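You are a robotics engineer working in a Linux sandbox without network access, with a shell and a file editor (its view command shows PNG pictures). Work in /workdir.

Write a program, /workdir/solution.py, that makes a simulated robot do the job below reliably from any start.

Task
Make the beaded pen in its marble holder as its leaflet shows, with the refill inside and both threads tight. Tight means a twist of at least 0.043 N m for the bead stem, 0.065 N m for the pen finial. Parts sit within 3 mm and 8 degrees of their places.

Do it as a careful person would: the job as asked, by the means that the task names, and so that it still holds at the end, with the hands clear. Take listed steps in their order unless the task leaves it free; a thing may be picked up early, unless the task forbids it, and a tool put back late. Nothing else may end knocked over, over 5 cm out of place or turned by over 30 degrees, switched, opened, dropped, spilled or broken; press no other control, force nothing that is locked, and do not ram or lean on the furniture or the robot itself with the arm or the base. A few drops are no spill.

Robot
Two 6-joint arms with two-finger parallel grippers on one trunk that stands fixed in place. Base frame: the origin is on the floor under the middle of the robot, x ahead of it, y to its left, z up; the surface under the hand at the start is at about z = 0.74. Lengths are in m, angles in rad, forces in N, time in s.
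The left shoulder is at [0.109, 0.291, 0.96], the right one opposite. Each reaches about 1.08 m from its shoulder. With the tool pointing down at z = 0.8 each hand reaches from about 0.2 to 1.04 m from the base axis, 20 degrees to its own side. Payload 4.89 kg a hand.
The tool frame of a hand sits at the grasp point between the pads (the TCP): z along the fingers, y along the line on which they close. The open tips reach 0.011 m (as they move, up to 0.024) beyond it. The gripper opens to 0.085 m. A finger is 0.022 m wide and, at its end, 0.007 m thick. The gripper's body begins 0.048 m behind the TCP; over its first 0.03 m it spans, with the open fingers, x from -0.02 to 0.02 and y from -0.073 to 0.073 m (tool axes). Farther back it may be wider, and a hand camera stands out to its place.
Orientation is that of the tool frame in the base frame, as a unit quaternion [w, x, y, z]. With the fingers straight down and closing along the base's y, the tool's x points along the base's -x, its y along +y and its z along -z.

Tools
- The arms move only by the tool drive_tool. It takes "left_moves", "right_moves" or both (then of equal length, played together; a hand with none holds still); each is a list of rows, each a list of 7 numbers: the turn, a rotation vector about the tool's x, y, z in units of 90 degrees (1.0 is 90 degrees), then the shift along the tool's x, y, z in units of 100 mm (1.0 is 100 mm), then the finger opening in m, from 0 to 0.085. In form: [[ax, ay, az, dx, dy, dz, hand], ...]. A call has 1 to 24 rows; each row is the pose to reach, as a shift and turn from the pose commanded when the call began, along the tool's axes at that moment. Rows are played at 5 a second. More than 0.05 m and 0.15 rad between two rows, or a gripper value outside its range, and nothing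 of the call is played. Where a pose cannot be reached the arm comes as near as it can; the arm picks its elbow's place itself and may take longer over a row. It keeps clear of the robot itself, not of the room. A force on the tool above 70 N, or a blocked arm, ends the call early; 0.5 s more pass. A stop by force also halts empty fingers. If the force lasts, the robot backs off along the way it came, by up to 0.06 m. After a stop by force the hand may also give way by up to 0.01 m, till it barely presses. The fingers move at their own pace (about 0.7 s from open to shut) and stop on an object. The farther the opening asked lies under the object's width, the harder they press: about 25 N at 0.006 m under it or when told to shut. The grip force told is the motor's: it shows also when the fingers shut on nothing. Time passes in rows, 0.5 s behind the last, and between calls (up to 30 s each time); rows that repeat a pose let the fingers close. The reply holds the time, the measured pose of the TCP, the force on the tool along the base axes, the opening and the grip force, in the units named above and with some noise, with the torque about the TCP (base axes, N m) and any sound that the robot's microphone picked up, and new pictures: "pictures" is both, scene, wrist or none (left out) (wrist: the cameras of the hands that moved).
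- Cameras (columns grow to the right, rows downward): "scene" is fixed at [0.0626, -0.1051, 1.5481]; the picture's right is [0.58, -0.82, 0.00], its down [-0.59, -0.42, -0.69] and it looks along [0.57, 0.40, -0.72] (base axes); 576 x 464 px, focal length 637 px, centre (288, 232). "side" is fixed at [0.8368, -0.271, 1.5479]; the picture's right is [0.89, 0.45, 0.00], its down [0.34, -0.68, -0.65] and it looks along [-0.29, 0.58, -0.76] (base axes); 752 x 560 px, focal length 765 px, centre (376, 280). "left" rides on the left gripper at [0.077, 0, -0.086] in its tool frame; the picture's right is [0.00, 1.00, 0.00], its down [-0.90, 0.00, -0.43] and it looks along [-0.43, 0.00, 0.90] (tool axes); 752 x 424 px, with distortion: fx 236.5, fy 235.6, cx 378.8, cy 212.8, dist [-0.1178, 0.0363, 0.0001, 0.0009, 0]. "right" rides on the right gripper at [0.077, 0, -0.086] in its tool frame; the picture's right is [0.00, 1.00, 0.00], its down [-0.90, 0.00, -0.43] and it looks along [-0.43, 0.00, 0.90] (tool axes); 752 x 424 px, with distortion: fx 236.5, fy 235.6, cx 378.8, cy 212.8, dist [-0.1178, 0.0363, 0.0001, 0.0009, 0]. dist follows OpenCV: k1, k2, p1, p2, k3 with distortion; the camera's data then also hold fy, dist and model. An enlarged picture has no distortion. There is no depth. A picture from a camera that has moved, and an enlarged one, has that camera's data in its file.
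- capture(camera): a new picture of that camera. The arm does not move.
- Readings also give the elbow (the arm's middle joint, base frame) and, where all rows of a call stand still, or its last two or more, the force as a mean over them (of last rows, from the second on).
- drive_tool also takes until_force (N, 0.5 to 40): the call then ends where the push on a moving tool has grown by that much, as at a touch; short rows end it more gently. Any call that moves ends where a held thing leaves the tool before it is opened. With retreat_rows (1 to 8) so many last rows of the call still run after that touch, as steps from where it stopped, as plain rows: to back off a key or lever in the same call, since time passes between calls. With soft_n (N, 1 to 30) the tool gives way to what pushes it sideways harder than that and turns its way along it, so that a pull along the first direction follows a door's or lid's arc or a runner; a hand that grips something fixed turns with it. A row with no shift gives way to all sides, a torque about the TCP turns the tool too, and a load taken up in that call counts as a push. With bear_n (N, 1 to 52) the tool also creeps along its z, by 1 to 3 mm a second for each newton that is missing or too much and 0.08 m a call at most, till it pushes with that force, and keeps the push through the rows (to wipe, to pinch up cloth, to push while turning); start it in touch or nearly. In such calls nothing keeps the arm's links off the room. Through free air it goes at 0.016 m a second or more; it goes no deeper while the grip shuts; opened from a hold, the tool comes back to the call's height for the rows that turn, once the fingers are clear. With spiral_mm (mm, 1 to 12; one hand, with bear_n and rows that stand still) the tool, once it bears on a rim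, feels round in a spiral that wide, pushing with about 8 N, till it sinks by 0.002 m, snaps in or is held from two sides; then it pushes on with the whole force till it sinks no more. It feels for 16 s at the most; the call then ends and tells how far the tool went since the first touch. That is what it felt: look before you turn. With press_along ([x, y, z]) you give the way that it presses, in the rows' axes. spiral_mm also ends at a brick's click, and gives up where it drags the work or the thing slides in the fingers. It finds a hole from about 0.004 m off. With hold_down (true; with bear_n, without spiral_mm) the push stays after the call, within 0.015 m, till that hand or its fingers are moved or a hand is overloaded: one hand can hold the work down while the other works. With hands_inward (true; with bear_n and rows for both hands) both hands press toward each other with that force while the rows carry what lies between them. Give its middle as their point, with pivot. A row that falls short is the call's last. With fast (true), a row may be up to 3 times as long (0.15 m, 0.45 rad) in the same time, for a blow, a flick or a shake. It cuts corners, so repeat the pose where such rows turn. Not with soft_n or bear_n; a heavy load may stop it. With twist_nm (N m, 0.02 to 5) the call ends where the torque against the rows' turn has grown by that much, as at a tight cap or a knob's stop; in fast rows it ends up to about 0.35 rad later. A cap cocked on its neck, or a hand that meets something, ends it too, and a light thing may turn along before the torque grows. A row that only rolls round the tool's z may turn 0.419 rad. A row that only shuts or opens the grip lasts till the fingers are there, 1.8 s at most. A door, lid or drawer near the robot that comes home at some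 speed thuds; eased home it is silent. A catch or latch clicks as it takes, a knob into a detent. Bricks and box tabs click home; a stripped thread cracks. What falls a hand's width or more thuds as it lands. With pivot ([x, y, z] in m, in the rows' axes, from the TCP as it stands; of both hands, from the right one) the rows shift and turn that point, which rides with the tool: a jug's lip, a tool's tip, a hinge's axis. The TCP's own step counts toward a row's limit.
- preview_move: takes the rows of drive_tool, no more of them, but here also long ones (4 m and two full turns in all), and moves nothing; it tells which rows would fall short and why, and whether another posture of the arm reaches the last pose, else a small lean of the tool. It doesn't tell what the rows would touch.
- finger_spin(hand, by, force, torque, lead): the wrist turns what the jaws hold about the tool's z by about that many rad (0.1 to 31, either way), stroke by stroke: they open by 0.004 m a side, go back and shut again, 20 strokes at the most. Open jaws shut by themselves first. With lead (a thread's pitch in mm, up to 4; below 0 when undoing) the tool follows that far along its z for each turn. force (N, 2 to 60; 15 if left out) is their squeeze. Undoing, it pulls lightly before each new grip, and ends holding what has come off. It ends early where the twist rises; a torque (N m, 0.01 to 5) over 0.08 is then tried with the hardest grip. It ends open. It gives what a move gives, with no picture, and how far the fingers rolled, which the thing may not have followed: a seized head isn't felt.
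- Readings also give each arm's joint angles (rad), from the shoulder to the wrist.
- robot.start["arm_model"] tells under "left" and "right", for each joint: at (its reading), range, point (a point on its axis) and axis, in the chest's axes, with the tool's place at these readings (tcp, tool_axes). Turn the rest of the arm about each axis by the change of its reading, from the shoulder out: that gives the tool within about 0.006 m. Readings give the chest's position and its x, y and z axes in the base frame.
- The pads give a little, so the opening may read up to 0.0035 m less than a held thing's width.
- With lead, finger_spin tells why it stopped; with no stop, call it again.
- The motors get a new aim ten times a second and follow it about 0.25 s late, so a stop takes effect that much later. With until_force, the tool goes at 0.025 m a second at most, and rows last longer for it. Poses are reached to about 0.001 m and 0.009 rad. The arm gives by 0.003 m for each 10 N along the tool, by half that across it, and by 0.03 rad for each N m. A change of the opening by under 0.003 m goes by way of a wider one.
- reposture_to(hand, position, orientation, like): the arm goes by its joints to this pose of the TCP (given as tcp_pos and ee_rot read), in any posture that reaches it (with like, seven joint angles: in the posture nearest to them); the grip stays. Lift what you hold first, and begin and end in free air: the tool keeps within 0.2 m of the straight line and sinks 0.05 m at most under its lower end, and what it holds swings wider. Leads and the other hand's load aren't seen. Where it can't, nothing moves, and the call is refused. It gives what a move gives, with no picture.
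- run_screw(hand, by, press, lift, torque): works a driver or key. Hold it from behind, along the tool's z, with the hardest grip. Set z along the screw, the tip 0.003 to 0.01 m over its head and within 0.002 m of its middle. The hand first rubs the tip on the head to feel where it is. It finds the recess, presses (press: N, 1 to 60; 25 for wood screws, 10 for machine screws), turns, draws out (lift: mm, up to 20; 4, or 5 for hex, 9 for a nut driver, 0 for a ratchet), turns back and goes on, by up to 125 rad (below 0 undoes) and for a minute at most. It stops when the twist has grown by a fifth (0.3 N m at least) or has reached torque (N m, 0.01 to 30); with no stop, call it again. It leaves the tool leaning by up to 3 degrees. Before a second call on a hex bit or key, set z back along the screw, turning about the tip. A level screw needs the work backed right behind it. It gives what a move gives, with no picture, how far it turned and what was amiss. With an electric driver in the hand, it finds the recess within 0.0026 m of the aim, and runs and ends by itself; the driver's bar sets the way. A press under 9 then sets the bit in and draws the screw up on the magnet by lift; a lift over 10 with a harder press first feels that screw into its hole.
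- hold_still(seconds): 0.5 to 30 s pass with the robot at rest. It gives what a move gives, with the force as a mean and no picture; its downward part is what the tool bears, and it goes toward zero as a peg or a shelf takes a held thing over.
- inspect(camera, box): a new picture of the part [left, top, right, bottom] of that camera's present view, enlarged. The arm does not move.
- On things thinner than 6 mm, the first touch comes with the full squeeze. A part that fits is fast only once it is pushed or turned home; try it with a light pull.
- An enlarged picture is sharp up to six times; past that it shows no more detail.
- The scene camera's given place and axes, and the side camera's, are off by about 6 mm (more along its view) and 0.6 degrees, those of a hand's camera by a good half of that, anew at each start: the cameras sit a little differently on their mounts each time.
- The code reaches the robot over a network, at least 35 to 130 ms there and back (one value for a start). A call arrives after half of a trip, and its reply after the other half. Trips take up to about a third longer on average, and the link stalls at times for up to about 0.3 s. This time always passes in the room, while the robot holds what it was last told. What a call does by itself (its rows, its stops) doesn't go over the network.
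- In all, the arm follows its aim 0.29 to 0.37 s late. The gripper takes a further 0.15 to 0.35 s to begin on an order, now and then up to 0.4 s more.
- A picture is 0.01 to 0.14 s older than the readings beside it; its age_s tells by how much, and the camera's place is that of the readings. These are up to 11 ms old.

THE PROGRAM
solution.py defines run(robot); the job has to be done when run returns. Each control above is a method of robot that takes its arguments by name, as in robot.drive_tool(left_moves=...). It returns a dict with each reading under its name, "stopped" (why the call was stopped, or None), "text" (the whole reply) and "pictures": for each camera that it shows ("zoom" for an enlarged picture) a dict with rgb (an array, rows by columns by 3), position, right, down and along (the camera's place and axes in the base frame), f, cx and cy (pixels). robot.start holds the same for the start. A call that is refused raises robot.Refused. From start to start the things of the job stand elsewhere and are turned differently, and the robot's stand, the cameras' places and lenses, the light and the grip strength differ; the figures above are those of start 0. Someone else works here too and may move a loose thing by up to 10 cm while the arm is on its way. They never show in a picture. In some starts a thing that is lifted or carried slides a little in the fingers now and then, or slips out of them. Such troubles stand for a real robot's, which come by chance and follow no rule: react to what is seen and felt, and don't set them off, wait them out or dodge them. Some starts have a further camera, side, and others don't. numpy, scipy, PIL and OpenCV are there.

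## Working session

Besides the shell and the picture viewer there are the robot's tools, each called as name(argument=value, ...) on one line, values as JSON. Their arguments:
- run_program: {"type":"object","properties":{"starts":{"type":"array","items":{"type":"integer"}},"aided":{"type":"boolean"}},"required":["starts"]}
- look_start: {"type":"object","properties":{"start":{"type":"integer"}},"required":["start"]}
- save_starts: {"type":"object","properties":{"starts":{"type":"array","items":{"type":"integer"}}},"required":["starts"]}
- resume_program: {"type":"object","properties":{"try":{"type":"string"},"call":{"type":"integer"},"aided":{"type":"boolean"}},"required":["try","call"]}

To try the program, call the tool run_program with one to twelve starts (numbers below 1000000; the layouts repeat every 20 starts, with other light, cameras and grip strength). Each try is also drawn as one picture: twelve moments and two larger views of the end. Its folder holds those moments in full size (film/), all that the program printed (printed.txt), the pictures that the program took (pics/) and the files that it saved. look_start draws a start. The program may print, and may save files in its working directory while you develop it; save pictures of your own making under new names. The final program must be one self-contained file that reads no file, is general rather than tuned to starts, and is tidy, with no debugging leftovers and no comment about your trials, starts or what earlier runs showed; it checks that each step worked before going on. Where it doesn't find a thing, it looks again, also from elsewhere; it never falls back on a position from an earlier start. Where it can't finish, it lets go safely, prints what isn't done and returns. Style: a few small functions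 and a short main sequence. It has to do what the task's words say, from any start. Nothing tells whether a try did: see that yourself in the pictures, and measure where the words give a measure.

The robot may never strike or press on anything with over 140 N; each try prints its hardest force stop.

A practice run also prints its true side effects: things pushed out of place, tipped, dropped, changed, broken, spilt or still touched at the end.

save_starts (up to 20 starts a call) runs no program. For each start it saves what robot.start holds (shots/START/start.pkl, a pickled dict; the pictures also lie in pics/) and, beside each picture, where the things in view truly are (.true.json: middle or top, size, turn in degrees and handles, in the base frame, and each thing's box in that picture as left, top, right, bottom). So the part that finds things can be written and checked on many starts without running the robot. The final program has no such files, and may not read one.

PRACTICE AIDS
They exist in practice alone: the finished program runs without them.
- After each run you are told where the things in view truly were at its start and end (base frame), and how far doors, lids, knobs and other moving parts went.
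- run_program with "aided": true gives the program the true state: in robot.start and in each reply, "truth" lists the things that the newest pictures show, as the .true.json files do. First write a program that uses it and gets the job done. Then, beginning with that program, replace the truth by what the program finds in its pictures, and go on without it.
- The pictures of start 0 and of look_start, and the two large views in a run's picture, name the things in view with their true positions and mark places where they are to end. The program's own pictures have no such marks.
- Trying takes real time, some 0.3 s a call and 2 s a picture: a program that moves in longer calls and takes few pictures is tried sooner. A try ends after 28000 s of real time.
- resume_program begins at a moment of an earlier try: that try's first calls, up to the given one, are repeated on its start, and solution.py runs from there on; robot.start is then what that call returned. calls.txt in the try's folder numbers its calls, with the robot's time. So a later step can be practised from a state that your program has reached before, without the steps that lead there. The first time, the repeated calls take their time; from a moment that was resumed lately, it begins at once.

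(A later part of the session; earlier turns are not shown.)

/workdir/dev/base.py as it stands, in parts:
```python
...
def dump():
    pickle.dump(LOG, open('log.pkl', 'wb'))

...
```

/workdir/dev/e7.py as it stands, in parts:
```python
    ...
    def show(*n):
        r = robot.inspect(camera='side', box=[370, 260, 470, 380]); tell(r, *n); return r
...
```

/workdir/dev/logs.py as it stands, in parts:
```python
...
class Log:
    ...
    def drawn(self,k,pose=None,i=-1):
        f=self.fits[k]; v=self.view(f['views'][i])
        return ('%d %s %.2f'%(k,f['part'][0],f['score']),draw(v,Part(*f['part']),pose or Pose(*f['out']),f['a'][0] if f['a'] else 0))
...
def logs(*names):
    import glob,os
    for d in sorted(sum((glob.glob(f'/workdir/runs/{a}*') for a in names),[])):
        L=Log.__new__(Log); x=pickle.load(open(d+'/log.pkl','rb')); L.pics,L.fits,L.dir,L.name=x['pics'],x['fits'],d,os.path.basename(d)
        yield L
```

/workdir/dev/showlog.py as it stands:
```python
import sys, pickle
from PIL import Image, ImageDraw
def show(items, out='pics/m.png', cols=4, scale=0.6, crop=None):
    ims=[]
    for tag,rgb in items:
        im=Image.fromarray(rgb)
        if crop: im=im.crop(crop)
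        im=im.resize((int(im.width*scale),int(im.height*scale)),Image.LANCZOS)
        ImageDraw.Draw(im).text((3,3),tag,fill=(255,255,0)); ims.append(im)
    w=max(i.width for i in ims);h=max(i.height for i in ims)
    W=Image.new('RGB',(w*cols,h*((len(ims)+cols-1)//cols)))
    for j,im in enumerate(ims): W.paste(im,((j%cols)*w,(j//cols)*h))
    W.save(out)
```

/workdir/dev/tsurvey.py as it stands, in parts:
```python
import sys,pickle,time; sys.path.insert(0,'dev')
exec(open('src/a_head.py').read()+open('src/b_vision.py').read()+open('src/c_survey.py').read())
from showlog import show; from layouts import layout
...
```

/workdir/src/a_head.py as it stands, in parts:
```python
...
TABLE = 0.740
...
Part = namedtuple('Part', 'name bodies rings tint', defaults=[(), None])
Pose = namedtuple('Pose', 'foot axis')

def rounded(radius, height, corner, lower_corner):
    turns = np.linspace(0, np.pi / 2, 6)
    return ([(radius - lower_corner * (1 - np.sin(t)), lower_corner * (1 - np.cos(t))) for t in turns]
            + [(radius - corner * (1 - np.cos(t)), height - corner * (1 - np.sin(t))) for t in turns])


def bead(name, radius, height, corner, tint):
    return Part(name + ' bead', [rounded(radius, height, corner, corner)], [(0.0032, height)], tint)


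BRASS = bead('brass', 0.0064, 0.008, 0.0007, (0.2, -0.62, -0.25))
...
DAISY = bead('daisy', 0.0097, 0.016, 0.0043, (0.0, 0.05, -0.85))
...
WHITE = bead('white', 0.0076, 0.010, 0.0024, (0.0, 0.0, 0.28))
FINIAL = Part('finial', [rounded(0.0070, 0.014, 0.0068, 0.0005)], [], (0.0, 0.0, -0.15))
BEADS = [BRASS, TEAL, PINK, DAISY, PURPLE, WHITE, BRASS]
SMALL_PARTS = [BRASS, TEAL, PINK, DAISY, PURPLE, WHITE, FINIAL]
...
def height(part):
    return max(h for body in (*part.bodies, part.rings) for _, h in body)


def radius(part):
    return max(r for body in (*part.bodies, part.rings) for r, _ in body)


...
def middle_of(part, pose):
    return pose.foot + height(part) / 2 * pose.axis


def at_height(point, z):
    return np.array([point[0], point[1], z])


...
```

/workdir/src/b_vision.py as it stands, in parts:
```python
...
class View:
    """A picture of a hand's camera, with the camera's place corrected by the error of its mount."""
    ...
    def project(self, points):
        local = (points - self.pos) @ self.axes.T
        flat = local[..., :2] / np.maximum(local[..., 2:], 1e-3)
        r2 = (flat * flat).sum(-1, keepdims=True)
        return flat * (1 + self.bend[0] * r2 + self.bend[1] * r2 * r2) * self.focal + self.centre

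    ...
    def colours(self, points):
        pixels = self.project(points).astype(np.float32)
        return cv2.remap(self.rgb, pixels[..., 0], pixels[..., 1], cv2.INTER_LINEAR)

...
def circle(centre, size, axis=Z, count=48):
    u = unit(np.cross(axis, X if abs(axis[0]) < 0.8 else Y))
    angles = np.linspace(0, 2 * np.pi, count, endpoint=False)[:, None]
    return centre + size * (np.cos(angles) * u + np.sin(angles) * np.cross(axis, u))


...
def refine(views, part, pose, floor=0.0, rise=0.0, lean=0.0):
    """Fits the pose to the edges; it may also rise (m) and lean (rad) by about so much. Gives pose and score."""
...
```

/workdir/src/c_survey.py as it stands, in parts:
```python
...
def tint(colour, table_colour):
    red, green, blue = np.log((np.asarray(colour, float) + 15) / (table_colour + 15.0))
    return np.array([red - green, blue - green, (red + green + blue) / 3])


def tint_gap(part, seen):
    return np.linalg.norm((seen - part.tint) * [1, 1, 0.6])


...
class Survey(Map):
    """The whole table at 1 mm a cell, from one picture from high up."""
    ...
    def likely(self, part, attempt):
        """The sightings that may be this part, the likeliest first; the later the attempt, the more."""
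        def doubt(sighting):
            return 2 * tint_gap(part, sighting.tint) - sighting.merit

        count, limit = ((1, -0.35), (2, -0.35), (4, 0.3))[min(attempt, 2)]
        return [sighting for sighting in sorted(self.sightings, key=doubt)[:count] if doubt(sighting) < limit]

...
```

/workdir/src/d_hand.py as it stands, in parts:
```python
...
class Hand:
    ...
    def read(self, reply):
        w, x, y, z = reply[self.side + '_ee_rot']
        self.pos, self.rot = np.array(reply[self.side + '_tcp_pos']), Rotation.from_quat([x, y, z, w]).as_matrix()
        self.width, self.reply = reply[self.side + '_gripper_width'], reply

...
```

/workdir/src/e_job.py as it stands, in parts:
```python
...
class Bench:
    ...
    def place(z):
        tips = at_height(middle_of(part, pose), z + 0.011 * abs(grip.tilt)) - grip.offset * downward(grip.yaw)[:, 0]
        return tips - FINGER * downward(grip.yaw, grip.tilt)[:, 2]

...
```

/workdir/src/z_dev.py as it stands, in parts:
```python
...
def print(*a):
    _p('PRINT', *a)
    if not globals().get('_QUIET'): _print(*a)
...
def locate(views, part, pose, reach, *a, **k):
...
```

View /workdir/pics/m.png

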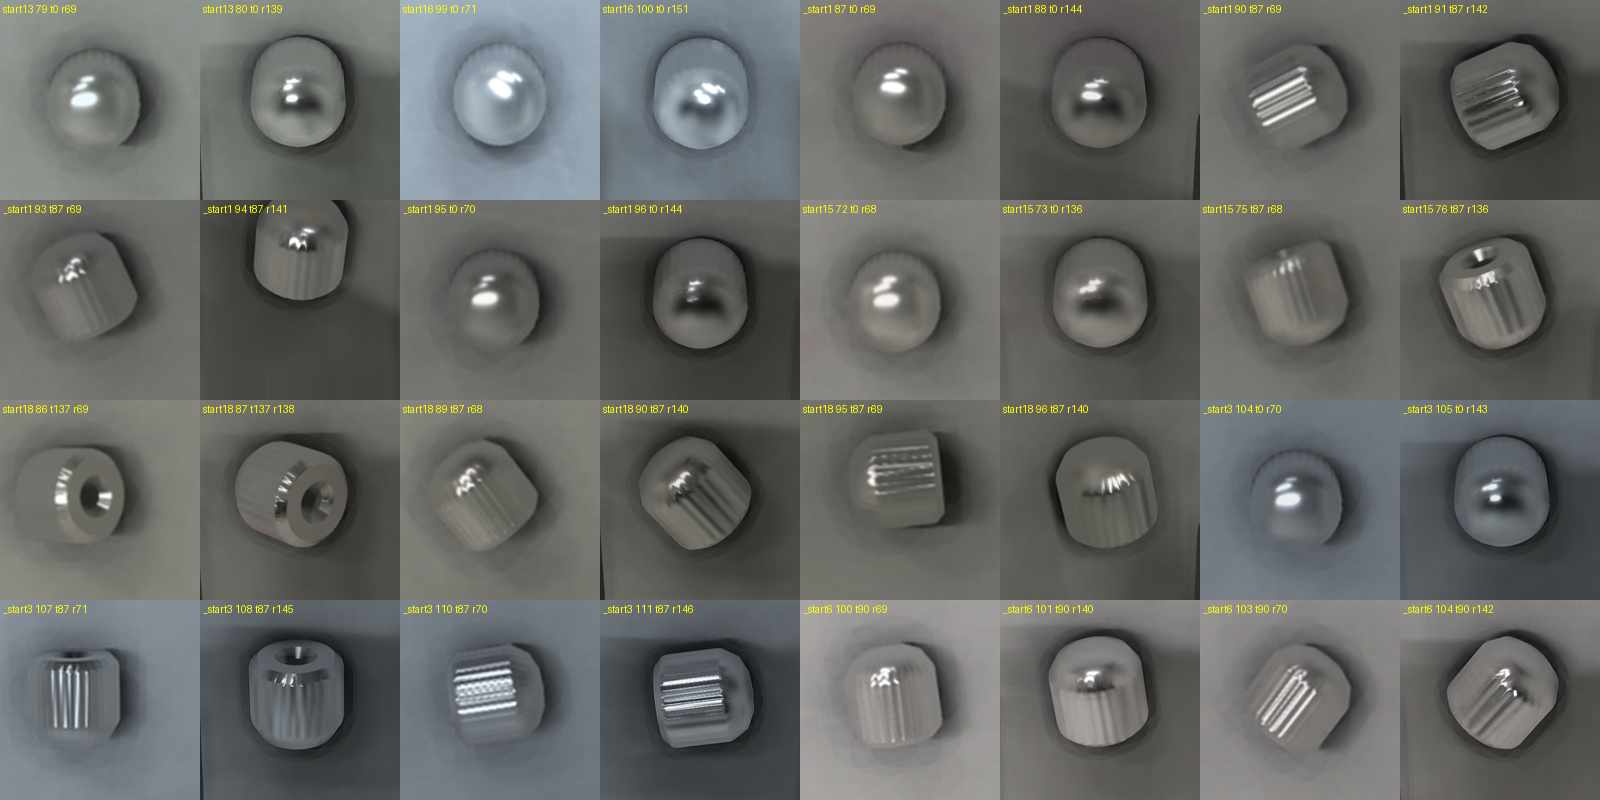

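```bash
cd /workdir; cat > dev/tfin2.py <<'E'
from logs import *
import pickle
D=[]
for L in logs('016','017','018','019','020'):
    for k,f in enumerate(L.fits):
        if f['part'][0]=='finial' and f['by']=='sight':
            v=L.view(f['views'][0]); T=[t for t in v.truth if 'finial' in t['name']]
            if T and np.linalg.norm(np.array(T[0]['centre'][:2])-f['out'][0][:2])<0.012:
                D.append(dict(name=L.name,k=k,pic=L.pics[f['views'][0]],tilt=T[0]['tilt'],centre=T[0]['centre'],out=f['out'],guess=f['guess'],reach=f['reach'],score=f['score']))
pickle.dump(D,open('dev/fin.pkl','wb'))
print(len(D),sum(d['tilt']>20 for d in D))
E
python3 dev/tfin2.py
cat > dev/tfin3.py <<'E'
from logs import *
D=pickle.load(open('/workdir/dev/fin.pkl','rb'))
def view(d):
    l=d['pic']; p=dict(l['pic']); p['rgb']=cv2.imdecode(p['rgb'],1); return View(p,l['pos'],l['rot'],l['mount'])
def model(c,h1,r=0.007,top=0.014,flat=0.0,rings=()):
    t=np.linspace(0,np.pi/2,7)
    return Part('finial',[[(r-c,0),(r,c)]+[(flat+(r-flat)*np.cos(a),h1+(top-h1)*np.sin(a)) for a in t]],list(rings),(0,0,-0.15))
def lying(v,part,foot,n=24):
    middle=at_height(foot,TABLE+radius(part))
    return max((locate([v],part,Pose(middle-height(part)/2*axis,axis),0.007) for axis in circle(0,1,count=n)),key=lambda f:f[1])
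if __name__=='__main__':
    low=[d for d in D if d['reach']<0.01]
    Ly=[d for d in low if 80<d['tilt']<95][:9]; Up=[d for d in low if d['tilt']<5][::5]
    VL=[view(d) for d in Ly]; VU=[view(d) for d in Up]
    m0=model(0.0015,0.0095)
    PL=[lying(v,m0,np.array(d['centre']))[0] for v,d in zip(VL,Ly)]
    for c in (0.001,0.0015,0.002):
      for h1 in (0.007,0.008,0.009,0.01):
       for r in (0.0068,0.007):
        m=model(c,h1,r)
        print(c,h1,r,'lying %.3f'%np.mean([refine([v],m,p,lean=0.1)[1] for v,p in zip(VL,PL)]),'up %.3f'%np.mean([refine([v],m,Pose(*d['out']))[1] for v,d in zip(VU,Up)]))
E
python3 dev/tfin3.py
```

```text
85 29
0.001 0.007 0.0068 lying 0.577 up 0.614
0.001 0.007 0.007 lying 0.652 up 0.740
0.001 0.008 0.0068 lying 0.600 up 0.716
0.001 0.008 0.007 lying 0.695 up 0.815
0.001 0.009 0.0068 lying 0.656 up 0.781
0.001 0.009 0.007 lying 0.779 up 0.880
0.001 0.01 0.0068 lying 0.729 up 0.802
0.001 0.01 0.007 lying 0.803 up 0.804
0.0015 0.007 0.0068 lying 0.534 up 0.580
0.0015 0.007 0.007 lying 0.614 up 0.710
0.0015 0.008 0.0068 lying 0.563 up 0.675
0.0015 0.008 0.007 lying 0.656 up 0.787
0.0015 0.009 0.0068 lying 0.602 up 0.750
0.0015 0.009 0.007 lying 0.706 up 0.846
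0.0015 0.01 0.0068 lying 0.647 up 0.763
0.0015 0.01 0.007 lying 0.795 up 0.799
0.002 0.007 0.0068 lying 0.457 up 0.550
0.002 0.007 0.007 lying 0.559 up 0.654
0.002 0.008 0.0068 lying 0.494 up 0.635
0.002 0.008 0.007 lying 0.593 up 0.753
0.002 0.009 0.0068 lying 0.569 up 0.713
0.002 0.009 0.007 lying 0.645 up 0.818
0.002 0.01 0.0068 lying 0.576 up 0.734
0.002 0.01 0.007 lying 0.696 up 0.761
```

```bash
cd /workdir; cat > dev/tfin4.py <<'E'
from tfin3 import *
from scipy.optimize import minimize
low=[d for d in D if d['reach']<0.01]
Ly=[d for d in low if 80<d['tilt']<95][:10]; Up=[d for d in low if d['tilt']<5][::4]
VL=[view(d) for d in Ly]; VU=[view(d) for d in Up]
m0=model(0.0012,0.0096)
PL=[lying(v,m0,np.array(d['centre']))[0] for v,d in zip(VL,Ly)]
def M(x):
    r0,c,h1,r1,r2,r3,r4,r=x
    return Part('finial',[[(a*1e-3,b*1e-3) for a,b in ((r0,0),(r,c),(r,h1),(r1,11),(r2,12.2),(r3,13.2),(r4,14))]],[],(0,0,-0.15))
def sc(x):
    m=M(x)
    return np.mean([refine([v],m,p,lean=0.1)[1] for v,p in zip(VL,PL)]),np.mean([refine([v],m,Pose(*d['out']))[1] for v,d in zip(VU,Up)])
x=np.array([5.9,1.1,9.5,6.6,5.6,4,1.5,7]); best=sum(sc(x)); print(best)
for step in (0.4,0.2,0.1):
  for i in range(8):
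    for s in (1,-1):
        while True:
            y=x.copy(); y[i]+=s*step*(0.25 if i==7 else 1); b=sum(sc(y))
            if b>best+1e-3: x,best=y,b
            else: break
  print(step,x,sc(x),flush=True)
E
time python3 dev/tfin4.py
```

```text
1.6703655114638822
0.4 [6.3 0.7 9.9 6.2 5.6 3.6 1.5 7.1] (np.float64(0.8796386851498635), np.float64(0.9269010045764968))
0.2 [6.3 0.9 9.9 6.2 5.6 3.6 1.5 7.1] (np.float64(0.8945954662027813), np.float64(0.9274078987187975))
0.1 [6.3 0.9 9.8 6.2 5.6 3.6 1.5 7.1] (np.float64(0.8955353782452219), np.float64(0.9283871663591132))
real	1m40.472s
user	1m35.254s
sys	0m8.074s
```

```bash
cd /workdir; cat > dev/tfin5.py <<'E'
from tfin3 import *
m=Part('finial',[[(0.0062,0),(0.007,0.0009),(0.007,0.0098),(0.0055,0.0122),(0.0036,0.0133),(0.0015,0.014)]],[],(0,0,-0.15))
for d in sorted(D,key=lambda d:(d['reach'],d['tilt'])):
    v=view(d)
    g=Pose(*d['guess']); g=Pose(at_height(np.array(d['centre']),TABLE),Z) if g.axis[2]<0.5 else g
    p,s=locate([v],m,g,d['reach'])
    q,ls=lying(v,m,p.foot)
    print(d['name'],d['k'],'low' if d['reach']<0.01 else 'hov','tilt',d['tilt'],'old %.2f up %.2f ly %.2f diff %+.2f'%(d['score'],s,ls,ls-s),'err',(p.foot[:2]-d['centre'][:2])*1e3,'head %.2f'%np.arctan2(q.axis[1],q.axis[0]))
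E
time python3 dev/tfin5.py
```

```text
019_start13 80 low tilt 0 old 0.77 up 0.89 ly 0.84 diff -0.05 err [0.05 0.03] head 0.00
019_start13 83 low tilt 0 old 0.78 up 0.88 ly 0.84 diff -0.05 err [ 0.46 -0.64] head 0.00
019_start13 86 low tilt 0 old 0.78 up 0.88 ly 0.84 diff -0.05 err [ 0.4  -0.22] head 0.00
019_start14 99 low tilt 0 old 0.75 up 0.93 ly 0.82 diff -0.11 err [-0.14  0.13] head 0.00
019_start14 102 low tilt 0 old 0.76 up 0.93 ly 0.85 diff -0.08 err [0.61 0.5 ] head 0.00
019_start14 105 low tilt 0 old 0.77 up 0.93 ly 0.85 diff -0.09 err [ 0.71 -0.13] head 0.00
019_start16 100 low tilt 0 old 0.67 up 0.87 ly 0.80 diff -0.07 err [ 0.63 -0.25] head 1.05
019_start16 103 low tilt 0 old 0.70 up 0.85 ly 0.78 diff -0.07 err [ 0.1  -0.19] head 1.05
019_start16 106 low tilt 0 old 0.70 up 0.86 ly 0.79 diff -0.07 err [0.09 0.2 ] head 1.05
019_start2 85 low tilt 0 old 0.78 up 0.89 ly 0.84 diff -0.05 err [ 0.33 -0.28] head 0.00
019_start2 88 low tilt 0 old 0.81 up 0.88 ly 0.83 diff -0.06 err [0.62 0.01] head 0.00
019_start2 91 low tilt 0 old 0.79 up 0.89 ly 0.83 diff -0.06 err [0.69 0.37] head 0.00
019_start5 78 low tilt 0 old 0.80 up 0.90 ly 0.83 diff -0.07 err [0.76 0.22] head 0.00
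019_start5 81 low tilt 0 old 0.80 up 0.90 ly 0.82 diff -0.08 err [ 0.5  -0.43] head 0.00
019_start5 84 low tilt 0 old 0.80 up 0.89 ly 0.83 diff -0.07 err [0.32 0.34] head 0.00
019_start9 101 low tilt 0 old 0.79 up 0.91 ly 0.85 diff -0.06 err [0.51 0.25] head 0.00
019_start9 104 low tilt 0 old 0.71 up 0.90 ly 0.87 diff -0.03 err [-0.14 -0.24] head -2.88
019_start9 106 low tilt 0 old 0.84 up 0.93 ly 0.86 diff -0.06 err [-0.24  0.12] head 0.00
019_start9 109 low tilt 0 old 0.84 up 0.93 ly 0.85 diff -0.08 err [-0.01  0.03] head 0.00
020_start1 88 low tilt 0 old 0.76 up 0.87 ly 0.77 diff -0.10 err [ 0.11 -0.01] head 0.26
020_start1 96 low tilt 0 old 0.82 up 0.94 ly 0.86 diff -0.08 err [0.41 0.41] head 0.00
020_start10 117 low tilt 0 old 0.76 up 0.86 ly 0.78 diff -0.08 err [0.72 0.17] head 0.79
020_start15 73 low tilt 0 old 0.84 up 0.92 ly 0.85 diff -0.07 err [-0.35  0.58] head 0.00
020_start15 79 low tilt 0 old 0.82 up 0.92 ly 0.86 diff -0.07 err [-0.25  0.47] head 0.00
020_start18 84 low tilt 0 old 0.79 up 0.87 ly 0.82 diff -0.05 err [-0.08 -0.22] head 0.00
020_start3 105 low tilt 0 old 0.80 up 0.91 ly 0.85 diff -0.06 err [0.26 0.15] head 0.00
020_start6 98 low tilt 0 old 0.78 up 0.93 ly 0.86 diff -0.07 err [ 0.22 -0.11] head -0.00
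020_start6 115 low tilt 0 old 0.82 up 0.93 ly 0.87 diff -0.07 err [0.54 0.5 ] head 0.00
019_start14 114 low tilt 87 old 0.55 up 0.60 ly 0.63 diff +0.03 err [1.85 0.02] head 3.14
020_start1 91 low tilt 87 old 0.60 up 0.63 ly 0.88 diff +0.25 err [ 1.12 -0.94] head 2.09
020_start1 94 low tilt 87 old 0.82 up 0.64 ly 0.86 diff +0.22 err [1.27 0.07] head -2.62
020_start15 76 low tilt 87 old 0.73 up 0.74 ly 0.87 diff +0.12 err [0.08 0.66] head 0.26
020_start18 90 low tilt 87 old 0.59 up 0.56 ly 0.75 diff +0.19 err [ 2.05 -0.54] head -2.62
020_start18 96 low tilt 87 old 0.58 up 0.62 ly 0.76 diff +0.14 err [0.5  1.42] head -1.57
020_start3 108 low tilt 87 old 0.60 up 0.70 ly 0.92 diff +0.22 err [ 0.25 -0.13] head 0.00
020_start3 111 low tilt 87 old 0.62 up 0.66 ly 0.74 diff +0.08 err [-0.36 -0.37] head 1.83
020_start6 112 low tilt 87 old 0.82 up 0.74 ly 0.82 diff +0.07 err [ 1.84 -0.28] head 2.88
019_start14 116 low tilt 90 old 0.55 up 0.47 ly 0.64 diff +0.17 err [1.18 1.39] head 2.88
020_start6 101 low tilt 90 old 0.62 up 0.73 ly 0.83 diff +0.10 err [ 1.28 -0.02] head -2.88
020_start6 104 low tilt 90 old 0.55 up 0.62 ly 0.83 diff +0.22 err [1.1  0.52] head 2.62
020_start18 87 low tilt 137 old 0.52 up 0.47 ly 0.64 diff +0.16 err [0.66 1.53] head -1.83
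019_start13 79 hov tilt 0 old 0.68 up 0.66 ly 0.67 diff +0.00 err [-1.73  1.47] head 1.31
019_start13 82 hov tilt 0 old 0.68 up 0.69 ly 0.67 diff -0.02 err [-1.64  0.63] head 1.31
019_start13 85 hov tilt 0 old 0.68 up 0.66 ly 0.68 diff +0.02 err [-1.63  0.72] head 1.31
019_start14 98 hov tilt 0 old 0.67 up 0.63 ly 0.64 diff +0.01 err [-1.25  0.95] head 1.31
019_start14 101 hov tilt 0 old 0.66 up 0.67 ly 0.66 diff -0.01 err [-0.53  1.  ] head 1.31
019_start14 104 hov tilt 0 old 0.66 up 0.66 ly 0.66 diff -0.01 err [-0.45  0.27] head 1.31
019_start16 99 hov tilt 0 old 0.85 up 0.79 ly 0.72 diff -0.06 err [ 0.29 -0.18] head -2.88
019_start16 102 hov tilt 0 old 0.86 up 0.74 ly 0.69 diff -0.04 err [-0.11 -0.33] head -1.83
019_start16 105 hov tilt 0 old 0.86 up 0.82 ly 0.71 diff -0.10 err [-0.05  0.26] head -2.36
019_start2 84 hov tilt 0 old 0.65 up 0.66 ly 0.63 diff -0.02 err [-0.8   1.48] head 1.05
019_start2 87 hov tilt 0 old 0.65 up 0.65 ly 0.65 diff +0.00 err [-0.63  1.36] head 1.31
019_start2 90 hov tilt 0 old 0.67 up 0.63 ly 0.63 diff -0.00 err [-0.65  1.36] head -1.83
019_start5 77 hov tilt 0 old 0.72 up 0.63 ly 0.66 diff +0.03 err [-0.16  1.27] head 2.88
019_start5 80 hov tilt 0 old 0.63 up 0.62 ly 0.63 diff +0.02 err [0.06 0.62] head 1.05
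019_start5 83 hov tilt 0 old 0.72 up 0.62 ly 0.65 diff +0.04 err [-0.75  1.39] head 2.88
019_start9 100 hov tilt 0 old 0.66 up 0.67 ly 0.65 diff -0.02 err [-0.34  1.15] head -0.79
019_start9 103 hov tilt 0 old 0.83 up 0.79 ly 0.71 diff -0.07 err [ 0.13 -0.11] head -1.05
019_start9 105 hov tilt 0 old 0.67 up 0.67 ly 0.66 diff -0.01 err [-0.97  1.1 ] head 0.79
019_start9 108 hov tilt 0 old 0.65 up 0.67 ly 0.67 diff +0.01 err [-0.37  0.16] head 3.14
020_start1 87 hov tilt 0 old 0.81 up 0.73 ly 0.72 diff -0.01 err [ 0.07 -0.09] head -1.31
020_start1 95 hov tilt 0 old 0.63 up 0.64 ly 0.65 diff +0.01 err [-0.54  1.63] head 1.31
020_start10 116 hov tilt 0 old 0.82 up 0.77 ly 0.71 diff -0.05 err [0.61 0.4 ] head -0.52
020_start15 72 hov tilt 0 old 0.72 up 0.70 ly 0.70 diff +0.00 err [-0.6   1.74] head -2.88
020_start15 78 hov tilt 0 old 0.82 up 0.76 ly 0.73 diff -0.03 err [0.15 0.48] head -1.57
020_start18 83 hov tilt 0 old 0.68 up 0.67 ly 0.62 diff -0.05 err [-0.76 -0.23] head 2.62
020_start3 104 hov tilt 0 old 0.60 up 0.56 ly 0.63 diff +0.07 err [-0.71  0.51] head 1.31
020_start6 97 hov tilt 0 old 0.65 up 0.68 ly 0.66 diff -0.02 err [-0.86  0.43] head -0.79
020_start6 114 hov tilt 0 old 0.70 up 0.64 ly 0.64 diff -0.00 err [-0.48  1.51] head -0.26
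019_start14 113 hov tilt 87 old 0.62 up 0.62 ly 0.69 diff +0.06 err [1.29 3.9 ] head 3.14
020_start1 90 hov tilt 87 old 0.61 up 0.66 ly 0.67 diff +0.01 err [ 0.46 -0.19] head 2.09
020_start1 93 hov tilt 87 old 0.57 up 0.60 ly 0.78 diff +0.18 err [0.57 0.25] head -2.62
020_start10 123 hov tilt 87 old 0.65 up 0.72 ly 0.81 diff +0.09 err [0.72 0.44] head 2.88
020_start10 134 hov tilt 87 old 0.64 up 0.72 ly 0.81 diff +0.09 err [0.48 0.56] head 3.14
020_start10 143 hov tilt 87 old 0.64 up 0.71 ly 0.80 diff +0.09 err [0.46 0.36] head 3.14
020_start15 75 hov tilt 87 old 0.71 up 0.69 ly 0.75 diff +0.06 err [0.09 0.16] head 0.26
020_start18 89 hov tilt 87 old 0.62 up 0.63 ly 0.74 diff +0.11 err [1.66 3.08] head -2.36
020_start18 95 hov tilt 87 old 0.61 up 0.61 ly 0.69 diff +0.08 err [-0.05  3.92] head -1.57
020_start3 107 hov tilt 87 old 0.64 up 0.65 ly 0.68 diff +0.03 err [-0.58  3.8 ] head 1.57
020_start3 110 hov tilt 87 old 0.62 up 0.58 ly 0.65 diff +0.07 err [-0.65  0.17] head -0.00
020_start6 111 hov tilt 87 old 0.63 up 0.60 ly 0.86 diff +0.25 err [0.91 0.42] head 2.88
019_start14 115 hov tilt 90 old 0.70 up 0.70 ly 0.73 diff +0.04 err [0.52 2.87] head 1.57
020_start6 100 hov tilt 90 old 0.63 up 0.64 ly 0.67 diff +0.03 err [0.07 0.68] head -2.88
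020_start6 103 hov tilt 90 old 0.61 up 0.63 ly 0.67 diff +0.04 err [-0.49 -0.05] head 2.36
020_start18 86 hov tilt 137 old 0.70 up 0.69 ly 0.64 diff -0.06 err [-0.19  4.82] head 0.00
real	4m54.437s
user	4m28.745s
sys	0m40.087s
```

```bash
cd /workdir; grep -n "daisy" runs/020_start3/trace.txt | grep -v best_grip | cut -c1-200 | head -30; cat > dev/tdaisy.py <<'E'
from logs import *
L=Log('020_start3'); items=[]
for n,l in enumerate(L.pics):
    if l['by']!='sight' and l['pic']['f']<700 and 60<n<105:
        v=L.view(n); T=[t for t in v.truth if 'daisy' in t['name']]
        if not T: print(n,'not in view'); continue
        c=np.array(T[0]['centre']); S=Survey(v)
        near=[s for s in S.sightings if np.linalg.norm(s.place[:2]-c[:2])<0.02]
        print(n,l['by'],c,T[0]['tilt'],[(s.tint,round(s.merit,2),round(2*tint_gap(DAISY,s.tint)-s.merit,2)) for s in near],[round(2*tint_gap(DAISY,s.tint)-s.merit,2) for s in S.likely(DAISY,3)])
        items.append((str(n),cv2.resize(cv2.getRectSubPix(v.rgb,(100,100),tuple(v.project(c).tolist())),(300,300),interpolation=cv2.INTER_CUBIC)))
items.append(L.drawn(117))
L=Log('020_start10'); items.append(L.drawn(123))
show(items,cols=4,scale=0.8)
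E
python3 dev/tdaisy.py
```

```text
336: 509.4 FIT 55 pic [59] daisy bead score 0.89 moved [-1.3 -0.8  0. ] foot [593.8 333.3 740. ] top [593.8 333.3 756. ] lean 0.0 truth [0.593, 0.333, 0.748] 0 [0.74, 0.756]
340: 521.5 FIT 56 pic [60] daisy bead score 0.78 moved [-0.2 -0.9  0. ] foot [593.6 332.4 740. ] top [593.6 332.4 756. ] lean 0.0 truth [0.593, 0.333, 0.748] 0 [0.74, 0.756]
344: 526.3 <take daisy bead -> True
348: 532.2 DROP daisy bead [520.8 122.4 787.9]
359: 549.5 FIT 58 pic [63] daisy bead score 0.60 moved [-1.1  2.   0. ] foot [467.  191.3 740. ] top [467.  191.3 756. ] lean 0.0 truth [0.468, 0.19, 0.749] 90 [0.74, 0.758]
365: 560.5 FIT 59 pic [65] daisy bead score 0.63 moved [-0.6  2.4  0. ] foot [467.2 191.3 740. ] top [467.2 191.3 756. ] lean 0.0 truth [0.468, 0.19, 0.749] 90 [0.74, 0.758]
369: 565.3 FIT 60 pic [66] daisy bead score 0.47 moved [-1.  -2.8  0. ] foot [451.8  61.1 740. ] top [451.8  61.1 756. ] lean 0.0 truth [0.468, 0.19, 0.749] 90 [0.74, 0.758]
375: 577.6 FIT 61 pic [68] daisy bead score 0.66 moved [ -5.9 -10.1   0. ] foot [533.4  45.2 740. ] top [533.4  45.2 756. ] lean 0.0 truth [0.468, 0.19, 0.749] 90 [0.74, 0.758]
379: 582.1 FIT 62 pic [69] daisy bead score 0.46 moved [-3.4 -8.   0. ] foot [452.   61.4 740. ] top [452.   61.4 756. ] lean 0.0 truth [0.468, 0.19, 0.749] 90 [0.74, 0.758]
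383: 587.0 FIT 63 pic [70] daisy bead score 0.62 moved [-0.3  0.3  0. ] foot [467.1 191.7 740. ] top [467.1 191.7 756. ] lean 0.0 truth [0.468, 0.19, 0.749] 90 [0.74, 0.758]
387: 591.7 FIT 64 pic [71] daisy bead score 0.47 moved [ 1.6 -0.6  0. ] foot [452.   60.7 740. ] top [452.   60.7 756. ] lean 0.0 truth [0.468, 0.19, 0.749] 90 [0.74, 0.758]
393: 601.6 FIT 65 pic [73] daisy bead score 0.63 moved [-1.2  1.   0. ] foot [467.4 191.5 740. ] top [467.4 191.5 756. ] lean 0.0 truth [0.468, 0.19, 0.749] 90 [0.74, 0.758]
397: 606.6 FIT 66 pic [74] daisy bead score 0.06 moved [3.8 5.9 0. ] foot [625.4  55.3 740. ] top [625.4  55.3 756. ] lean 0.0 truth [0.468, 0.19, 0.749] 90 [0.74, 0.758]
401: 614.3 FIT 67 pic [75] daisy bead score 0.24 moved [-14.1   4.    0. ] foot [578.5 226.5 740. ] top [578.5 226.5 756. ] lean 0.0 truth [0.468, 0.19, 0.749] 90 [0.74, 0.758]
405: 622.0 FIT 68 pic [76] daisy bead score 0.06 moved [ -1.6 -13.7   0. ] foot [624.   26.8 740. ] top [624.   26.8 756. ] lean 0.0 truth [0.468, 0.19, 0.749] 90 [0.74, 0.758]
411: 633.0 FIT 69 pic [78] daisy bead score 0.61 moved [-3.1  6.4  0. ] foot [467.5 191.  740. ] top [467.5 191.  756. ] lean 0.0 truth [0.468, 0.19, 0.749] 90 [0.74, 0.758]
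415: 637.5 FIT 70 pic [79] daisy bead score 0.46 moved [-0.8 -3.2  0. ] foot [451.9  61.4 740. ] top [451.9  61.4 756. ] lean 0.0 truth [0.468, 0.19, 0.749] 90 [0.74, 0.758]
419: 642.2 FIT 71 pic [80] daisy bead score 0.10 moved [  2.7 -14.1   0. ] foot [561.3 299.5 740. ] top [561.3 299.5 756. ] lean 0.0 truth [0.468, 0.19, 0.749] 90 [0.74, 0.758]
423: 646.1 FIT 72 pic [81] daisy bead score 0.06 moved [-0.3 11.9  0. ] foot [589.3 509.5 740. ] top [589.3 509.5 756. ] lean 0.0 truth [0.468, 0.19, 0.749] 90 [0.74, 0.758]
429: 654.6 FIT 73 pic [83] daisy bead score 0.63 moved [ 3.4 -0.5  0. ] foot [467.  191.3 740. ] top [467.  191.3 756. ] lean 0.0 truth [0.468, 0.19, 0.749] 90 [0.74, 0.758]
433: 659.1 FIT 74 pic [84] daisy bead score 0.06 moved [ 8.1 13.5  0. ] foot [730.7 111.4 740. ] top [730.7 111.4 756. ] lean 0.0 truth [0.468, 0.19, 0.749] 90 [0.74, 0.758]
437: 663.4 FIT 75 pic [85] daisy bead score 0.47 moved [-1.6 -2.7  0. ] foot [452.   61.2 740. ] top [452.   61.2 756. ] lean 0.0 truth [0.468, 0.19, 0.749] 90 [0.74, 0.758]
441: 667.7 FIT 76 pic [86] daisy bead score 0.07 moved [13.6  5.7  0. ] foot [764.2  58.5 740. ] top [764.2  58.5 756. ] lean 0.0 truth [0.468, 0.19, 0.749] 90 [0.74, 0.758]
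447: 675.9 FIT 77 pic [88] daisy bead score 0.62 moved [-0.8  1.5  0. ] foot [467.1 191.1 740. ] top [467.1 191.1 756. ] lean 0.0 truth [0.468, 0.19, 0.749] 90 [0.74, 0.758]
451: 680.0 FIT 78 pic [89] daisy bead score 0.48 moved [2.3 0.7 0. ] foot [452.2  61.2 740. ] top [452.2  61.2 756. ] lean 0.0 truth [0.468, 0.19, 0.749] 90 [0.74, 0.758]
455: 685.1 FIT 79 pic [90] daisy bead score 0.33 moved [-10.    2.1   0. ] foot [282.9 245.7 740. ] top [282.9 245.7 756. ] lean 0.0 truth [0.468, 0.19, 0.749] 90 [0.74, 0.758]
459: 691.0 FIT 80 pic [91] daisy bead score 0.22 moved [3.  5.7 0. ] foot [444.9 -73.7 740. ] top [444.9 -73.7 756. ] lean 0.0 truth [0.468, 0.19, 0.749] 90 [0.74, 0.758]
464: 705.6 FIT 81 pic [92] daisy bead score 0.39 moved [-0.1 -2.4  0. ] foot [443.7 -68.7 749.7] top [443.7 -84.7 749.7] lean 90.0 truth [0.468, 0.19, 0.749] 90 [0.74, 0.758]
465: 705.6 <take daisy bead -> False
471: 717.5 FIT 82 pic [94] daisy bead score 0.63 moved [2.2 6.8 0. ] foot [467.2 191.3 740. ] top [467.2 191.3 756. ] lean 0.0 truth [0.468, 0.19, 0.749] 90 [0.74, 0.758]
61 g [0.47 0.19 0.75] 90 [(array([-0.02,  0.02, -0.67]), np.float64(1.46), np.float64(-1.24))] [np.float64(-1.24), np.float64(-0.74), np.float64(-0.68), np.float64(-0.6)]
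64 g [0.47 0.19 0.75] 90 [(array([-0.  ,  0.03, -0.53]), np.float64(1.45), np.float64(-1.05))] [np.float64(-1.05), np.float64(-0.78), np.float64(-0.72), np.float64(-0.65)]
67 g [0.47 0.19 0.75] 90 [(array([-0.  ,  0.05, -1.24]), np.float64(1.35), np.float64(-0.88))] [np.float64(-1.0), np.float64(-0.95), np.float64(-0.88), np.float64(-0.6)]
72 g [0.47 0.19 0.75] 90 [(array([ 0.  ,  0.02, -0.56]), np.float64(1.45), np.float64(-1.1))] [np.float64(-1.1), np.float64(-0.74), np.float64(-0.71), np.float64(-0.69)]
77 g [0.47 0.19 0.75] 90 [(array([-0.02,  0.06, -0.8 ]), np.float64(1.33), np.float64(-1.26))] [np.float64(-1.26), np.float64(-0.74), np.float64(-0.71), np.float64(-0.68)]
82 g [0.47 0.19 0.75] 90 [(array([-0.04,  0.05, -1.1 ]), np.float64(1.33), np.float64(-1.01))] [np.float64(-1.01), np.float64(-0.92), np.float64(-0.83), np.float64(-0.78)]
87 g [0.47 0.19 0.75] 90 [(array([-0.01,  0.03, -0.73]), np.float64(1.39), np.float64(-1.24))] [np.float64(-1.24), np.float64(-0.84), np.float64(-0.67), np.float64(-0.58)]
93 g [0.47 0.19 0.75] 90 [(array([-0.01,  0.04, -0.72]), np.float64(1.3), np.float64(-1.14))] [np.float64(-1.14), np.float64(-0.97), np.float64(-0.89), np.float64(-0.64)]
100 g [0.47 0.19 0.75] 90 [(array([-0.03,  0.03, -0.7 ]), np.float64(1.44), np.float64(-1.25))] [np.float64(-1.25), np.float64(-0.66), np.float64(-0.63), np.float64(-0.56)]
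```

View /workdir/pics/m.png

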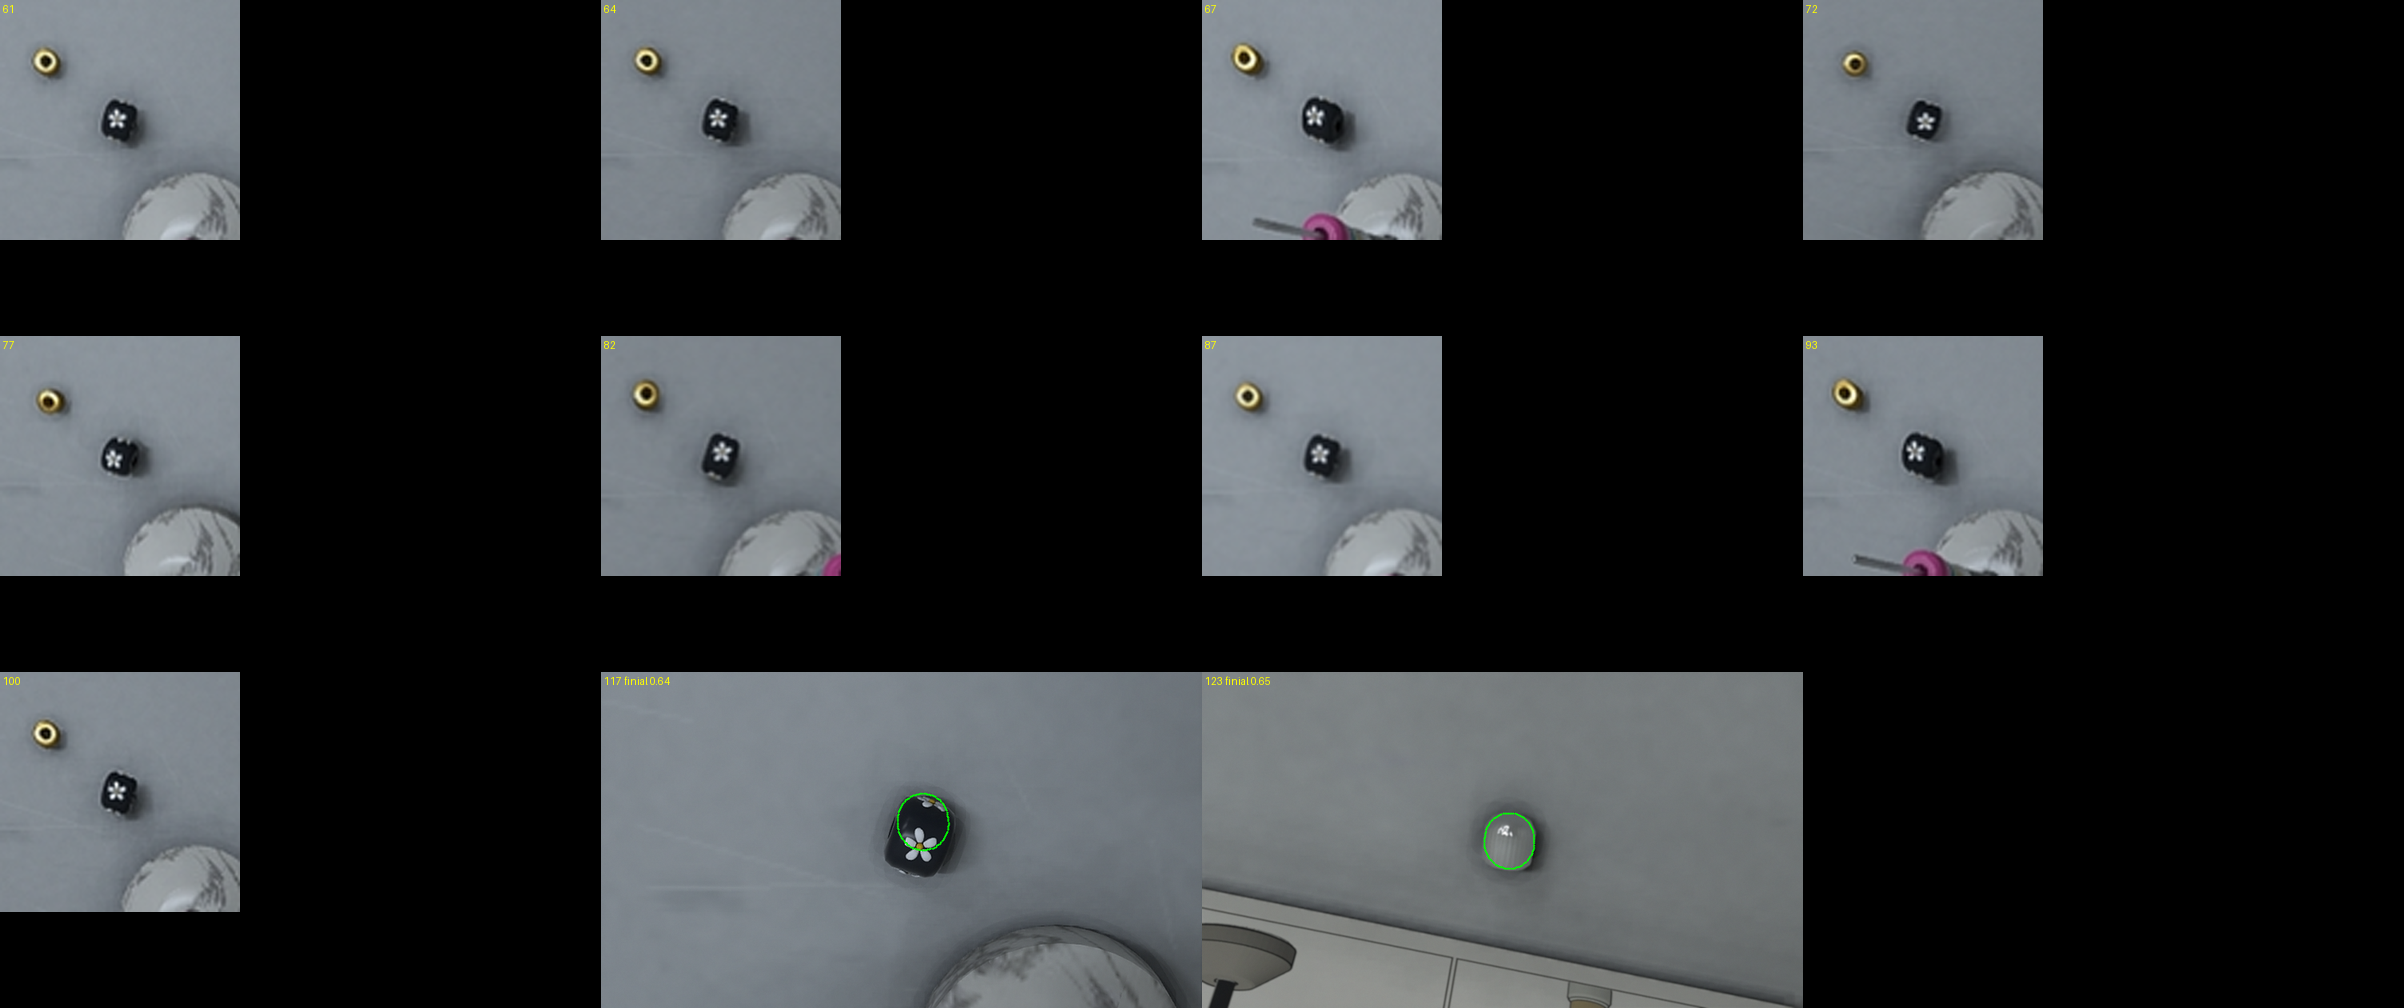

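```bash
cd /workdir; python3 - <<'E'
import re
s=open('src/a_head.py').read()
s=s.replace("""FINIAL = Part('finial', [rounded(0.0070, 0.014, 0.0068, 0.0005)], [], (0.0, 0.0, -0.15))""",
"""FINIAL = Part('finial', [[(0.0062, 0), (0.007, 0.0009), (0.007, 0.0098), (0.0055, 0.0122), (0.0036, 0.0133),
                          (0.0015, 0.014)]], [], (0.0, 0.0, -0.15))""")
s=s.replace('''def rounded(radius, height, corner, lower_corner):
    turns = np.linspace(0, np.pi / 2, 6)
    return ([(radius - lower_corner * (1 - np.sin(t)), lower_corner * (1 - np.cos(t))) for t in turns]
            + [(radius - corner * (1 - np.cos(t)), height - corner * (1 - np.sin(t))) for t in turns])


def bead(name, radius, height, corner, tint):
    return Part(name + ' bead', [rounded(radius, height, corner, corner)], [(0.0032, height)], tint)
''','''def bead(name, radius, height, corner, tint):
    lower = [(radius - corner * (1 - np.sin(t)), corner * (1 - np.cos(t))) for t in np.linspace(0, np.pi / 2, 6)]
    return Part(name + ' bead', [lower + [(r, height - h) for r, h in lower]], [(0.0032, height)], tint)
''')
open('src/a_head.py','w').write(s)
E
cat > dev/tlycol.py <<'E'
from logs import *
from tfin3 import lying
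P={p.name:p for p in SMALL_PARTS}; out=[]
for L in logs('019','020'):
    seen=set()
    for k,f in enumerate(L.fits):
        if f['part'][0] in P and f['by']=='sight' and f['reach']>0.01:
            part=P[f['part'][0]]
            T=[t for t in L.pics[f['views'][0]]['truth'] if part.name.split()[0] in t['name'] and np.linalg.norm(np.array(t['centre'][:2])-f['out'][0][:2])<0.012 and 0.74<t['centre'][2]<0.76]
            if T and 60<T[0]['tilt']<120 and tuple(T[0]['centre']) not in seen:
                seen.add(tuple(T[0]['centre'])); v=L.view(f['views'][0])
                q,s=lying(v,part,f['out'][0])
                tc=np.median(v.colours(circle(at_height(q.foot,TABLE),0.02)[None])[0],0)
                r=[]
                for up,size in ((0.9,0.003/radius(part)),(0.7,0.55),(0.6,0.65)):
                    t=tint(np.median(v.colours(circle(middle_of(part,q)+up*radius(part)*Z,size*radius(part))[None])[0],0),tc)
                    r.append('%s %.2f %s'%(t,tint_gap(part,t),'ok' if min(SMALL_PARTS,key=lambda o:tint_gap(o,t)) is part else 'XX'))
                print(L.name,k,part.name,'%.2f/%.2f'%(f['score'],s),*r,sep=' | ',flush=True)
E
python3 dev/tlycol.py
```

```text
019_start14 | 113 | finial | 0.62/0.69 | [ 0.   -0.01 -0.12] 0.02 ok | [ 0.01 -0.01 -0.14] 0.02 ok | [ 0.02 -0.01 -0.15] 0.02 ok
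019_start14 | 115 | finial | 0.70/0.73 | [ 0.01 -0.   -0.18] 0.02 ok | [-0.01 -0.   -0.18] 0.02 ok | [ 0.   -0.01 -0.19] 0.02 ok
020_start1 | 53 | daisy bead | 0.61/0.82 | [-0.02  0.08 -0.92] 0.06 ok | [-0.02  0.06 -0.87] 0.02 ok | [-0.03  0.08 -0.92] 0.06 ok
020_start1 | 55 | daisy bead | 0.57/0.81 | [-0.04  0.07 -1.02] 0.11 ok | [-0.03  0.05 -1.  ] 0.10 ok | [-0.03  0.07 -1.04] 0.12 ok
020_start1 | 90 | finial | 0.61/0.67 | [-0.   -0.01 -0.05] 0.06 ok | [ 0.01 -0.01 -0.07] 0.05 ok | [ 0.01 -0.01 -0.07] 0.05 ok
020_start1 | 93 | finial | 0.57/0.78 | [ 0.   -0.   -0.03] 0.07 ok | [ 0.01 -0.02 -0.09] 0.04 ok | [ 0.01 -0.01 -0.13] 0.02 ok
020_start10 | 56 | daisy bead | 0.59/0.86 | [-0.03  0.05 -1.02] 0.11 ok | [-0.02  0.05 -0.74] 0.07 ok | [-0.03  0.05 -1.02] 0.11 ok
020_start10 | 123 | finial | 0.65/0.81 | [ 0.   -0.02  0.08] 0.14 XX | [ 0.   -0.02  0.06] 0.13 ok | [ 0.01 -0.02  0.04] 0.12 ok
020_start15 | 75 | finial | 0.71/0.75 | [ 0.   -0.02 -0.  ] 0.09 ok | [ 0.   -0.02 -0.01] 0.08 ok | [ 0.01 -0.02  0.01] 0.10 ok
020_start18 | 28 | brass bead | 0.64/0.83 | [ 0.23 -0.71 -0.41] 0.14 ok | [ 0.24 -0.73 -0.46] 0.17 ok | [ 0.24 -0.62 -0.49] 0.15 ok
020_start18 | 58 | purple bead | 0.55/0.88 | [ 0.24  0.77 -0.29] 0.09 ok | [ 0.25  0.79 -0.33] 0.11 ok | [ 0.24  0.77 -0.34] 0.09 ok
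020_start18 | 60 | purple bead | 0.54/0.81 | [ 0.25  0.78 -0.26] 0.10 ok | [ 0.24  0.77 -0.28] 0.09 ok | [ 0.26  0.79 -0.34] 0.11 ok
020_start18 | 89 | finial | 0.62/0.74 | [ 0.   -0.02 -0.08] 0.04 ok | [ 0.02 -0.01 -0.12] 0.03 ok | [ 0.02 -0.02 -0.12] 0.03 ok
020_start18 | 95 | finial | 0.61/0.68 | [ 0.01 -0.01 -0.12] 0.02 ok | [ 0.   -0.01 -0.1 ] 0.03 ok | [ 0.   -0.02 -0.11] 0.03 ok
020_start3 | 36 | teal bead | 0.58/0.83 | [-0.82 -0.02 -0.28] 0.15 ok | [-0.81 -0.01 -0.34] 0.13 ok | [-0.79 -0.02 -0.39] 0.11 ok
020_start3 | 38 | teal bead | 0.59/0.83 | [-0.82 -0.02 -0.31] 0.15 ok | [-0.83 -0.02 -0.34] 0.15 ok | [-0.76 -0.02 -0.39] 0.09 ok
020_start3 | 48 | pink bead | 0.56/0.83 | [ 0.86  0.54 -0.15] 0.12 ok | [ 0.87  0.53 -0.18] 0.12 ok | [ 0.86  0.53 -0.19] 0.11 ok
020_start3 | 58 | daisy bead | 0.60/0.83 | [0.02 0.   0.32] 0.71 XX | [-0.01  0.08 -1.1 ] 0.15 ok | [-0.01  0.08 -1.11] 0.16 ok
020_start3 | 107 | finial | 0.64/0.68 | [ 0.   -0.01 -0.24] 0.06 ok | [ 0.01 -0.02 -0.29] 0.09 ok | [ 0.02 -0.   -0.31] 0.10 ok
020_start3 | 110 | finial | 0.62/0.64 | [ 0.   -0.01 -0.05] 0.06 ok | [ 0.01 -0.01 -0.09] 0.04 ok | [ 0.01 -0.02 -0.1 ] 0.03 ok
020_start6 | 36 | teal bead | 0.57/0.78 | [-0.82 -0.01 -0.26] 0.15 ok | [-0.82 -0.02 -0.34] 0.14 ok | [-0.76 -0.02 -0.38] 0.09 ok
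020_start6 | 46 | pink bead | 0.54/0.82 | [ 0.84  0.53 -0.16] 0.10 ok | [ 0.85  0.54 -0.18] 0.11 ok | [ 0.87  0.55 -0.25] 0.14 ok
020_start6 | 100 | finial | 0.63/0.66 | [ 0.    0.   -0.11] 0.02 ok | [ 0.01 -0.01 -0.14] 0.01 ok | [ 0.   -0.01 -0.12] 0.02 ok
020_start6 | 103 | finial | 0.61/0.67 | [ 0.01 -0.01 -0.16] 0.01 ok | [ 0.   -0.02 -0.17] 0.02 ok | [ 0.01 -0.02 -0.17] 0.02 ok
020_start6 | 111 | finial | 0.63/0.85 | [ 0.02 -0.01 -0.04] 0.07 ok | [ 0.01 -0.01 -0.06] 0.05 ok | [ 0.02 -0.02 -0.08] 0.05 ok
```

```bash
cd /workdir; cat > dev/tfin6.py <<'E'
from logs import *
for L in logs('01[0-8]'):
    r=[]
    for k,f in enumerate(L.fits):
        if f['part'][0]=='finial' and abs(f['guess'][0][2]-TABLE)<1e-4:
            v=L.view(f['views'][0]); T=[t for t in v.truth if 'finial' in t['name']]
            if T and T[0]['tilt']<5 and np.linalg.norm(np.array(T[0]['centre'][:2])-f['out'][0][:2])<0.012:
                p,s=locate([v],FINIAL,Pose(*f['guess']),f['reach'])
                r.append('%.3f: %.2f>%.2f %s'%(f['reach'],f['score'],s,(p.foot[:2]-T[0]['centre'][:2])*1e3))
        elif f['part'][0]=='finial':
            p,s=locate([L.view(n) for n in f['views']],FINIAL,Pose(*f['guess']),f['reach'],*f['a'],**f['k'])
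            r.append('held %.2f>%.2f %s'%(f['score'],s,(p.foot-f['out'][0])*1e3))
    if r: print(L.name,*r,sep=' | ')
E
python3 dev/tfin6.py 2>&1 | cut -c1-200
```

```text
Traceback (most recent call last):
  File "/workdir/dev/tfin6.py", line 2, in <module>
    for L in logs('01[0-8]'):
             ~~~~^^^^^^^^^^^
  File "/workdir/dev/logs.py", line 24, in logs
    L=Log.__new__(Log); x=pickle.load(open(d+'/log.pkl','rb')); L.pics,L.fits,L.dir,L.name=x['pics'],x['fits'],d,os.path.basename(d)
                                                                                           ~^^^^^^^^
TypeError: list indices must be integers or slices, not str
```

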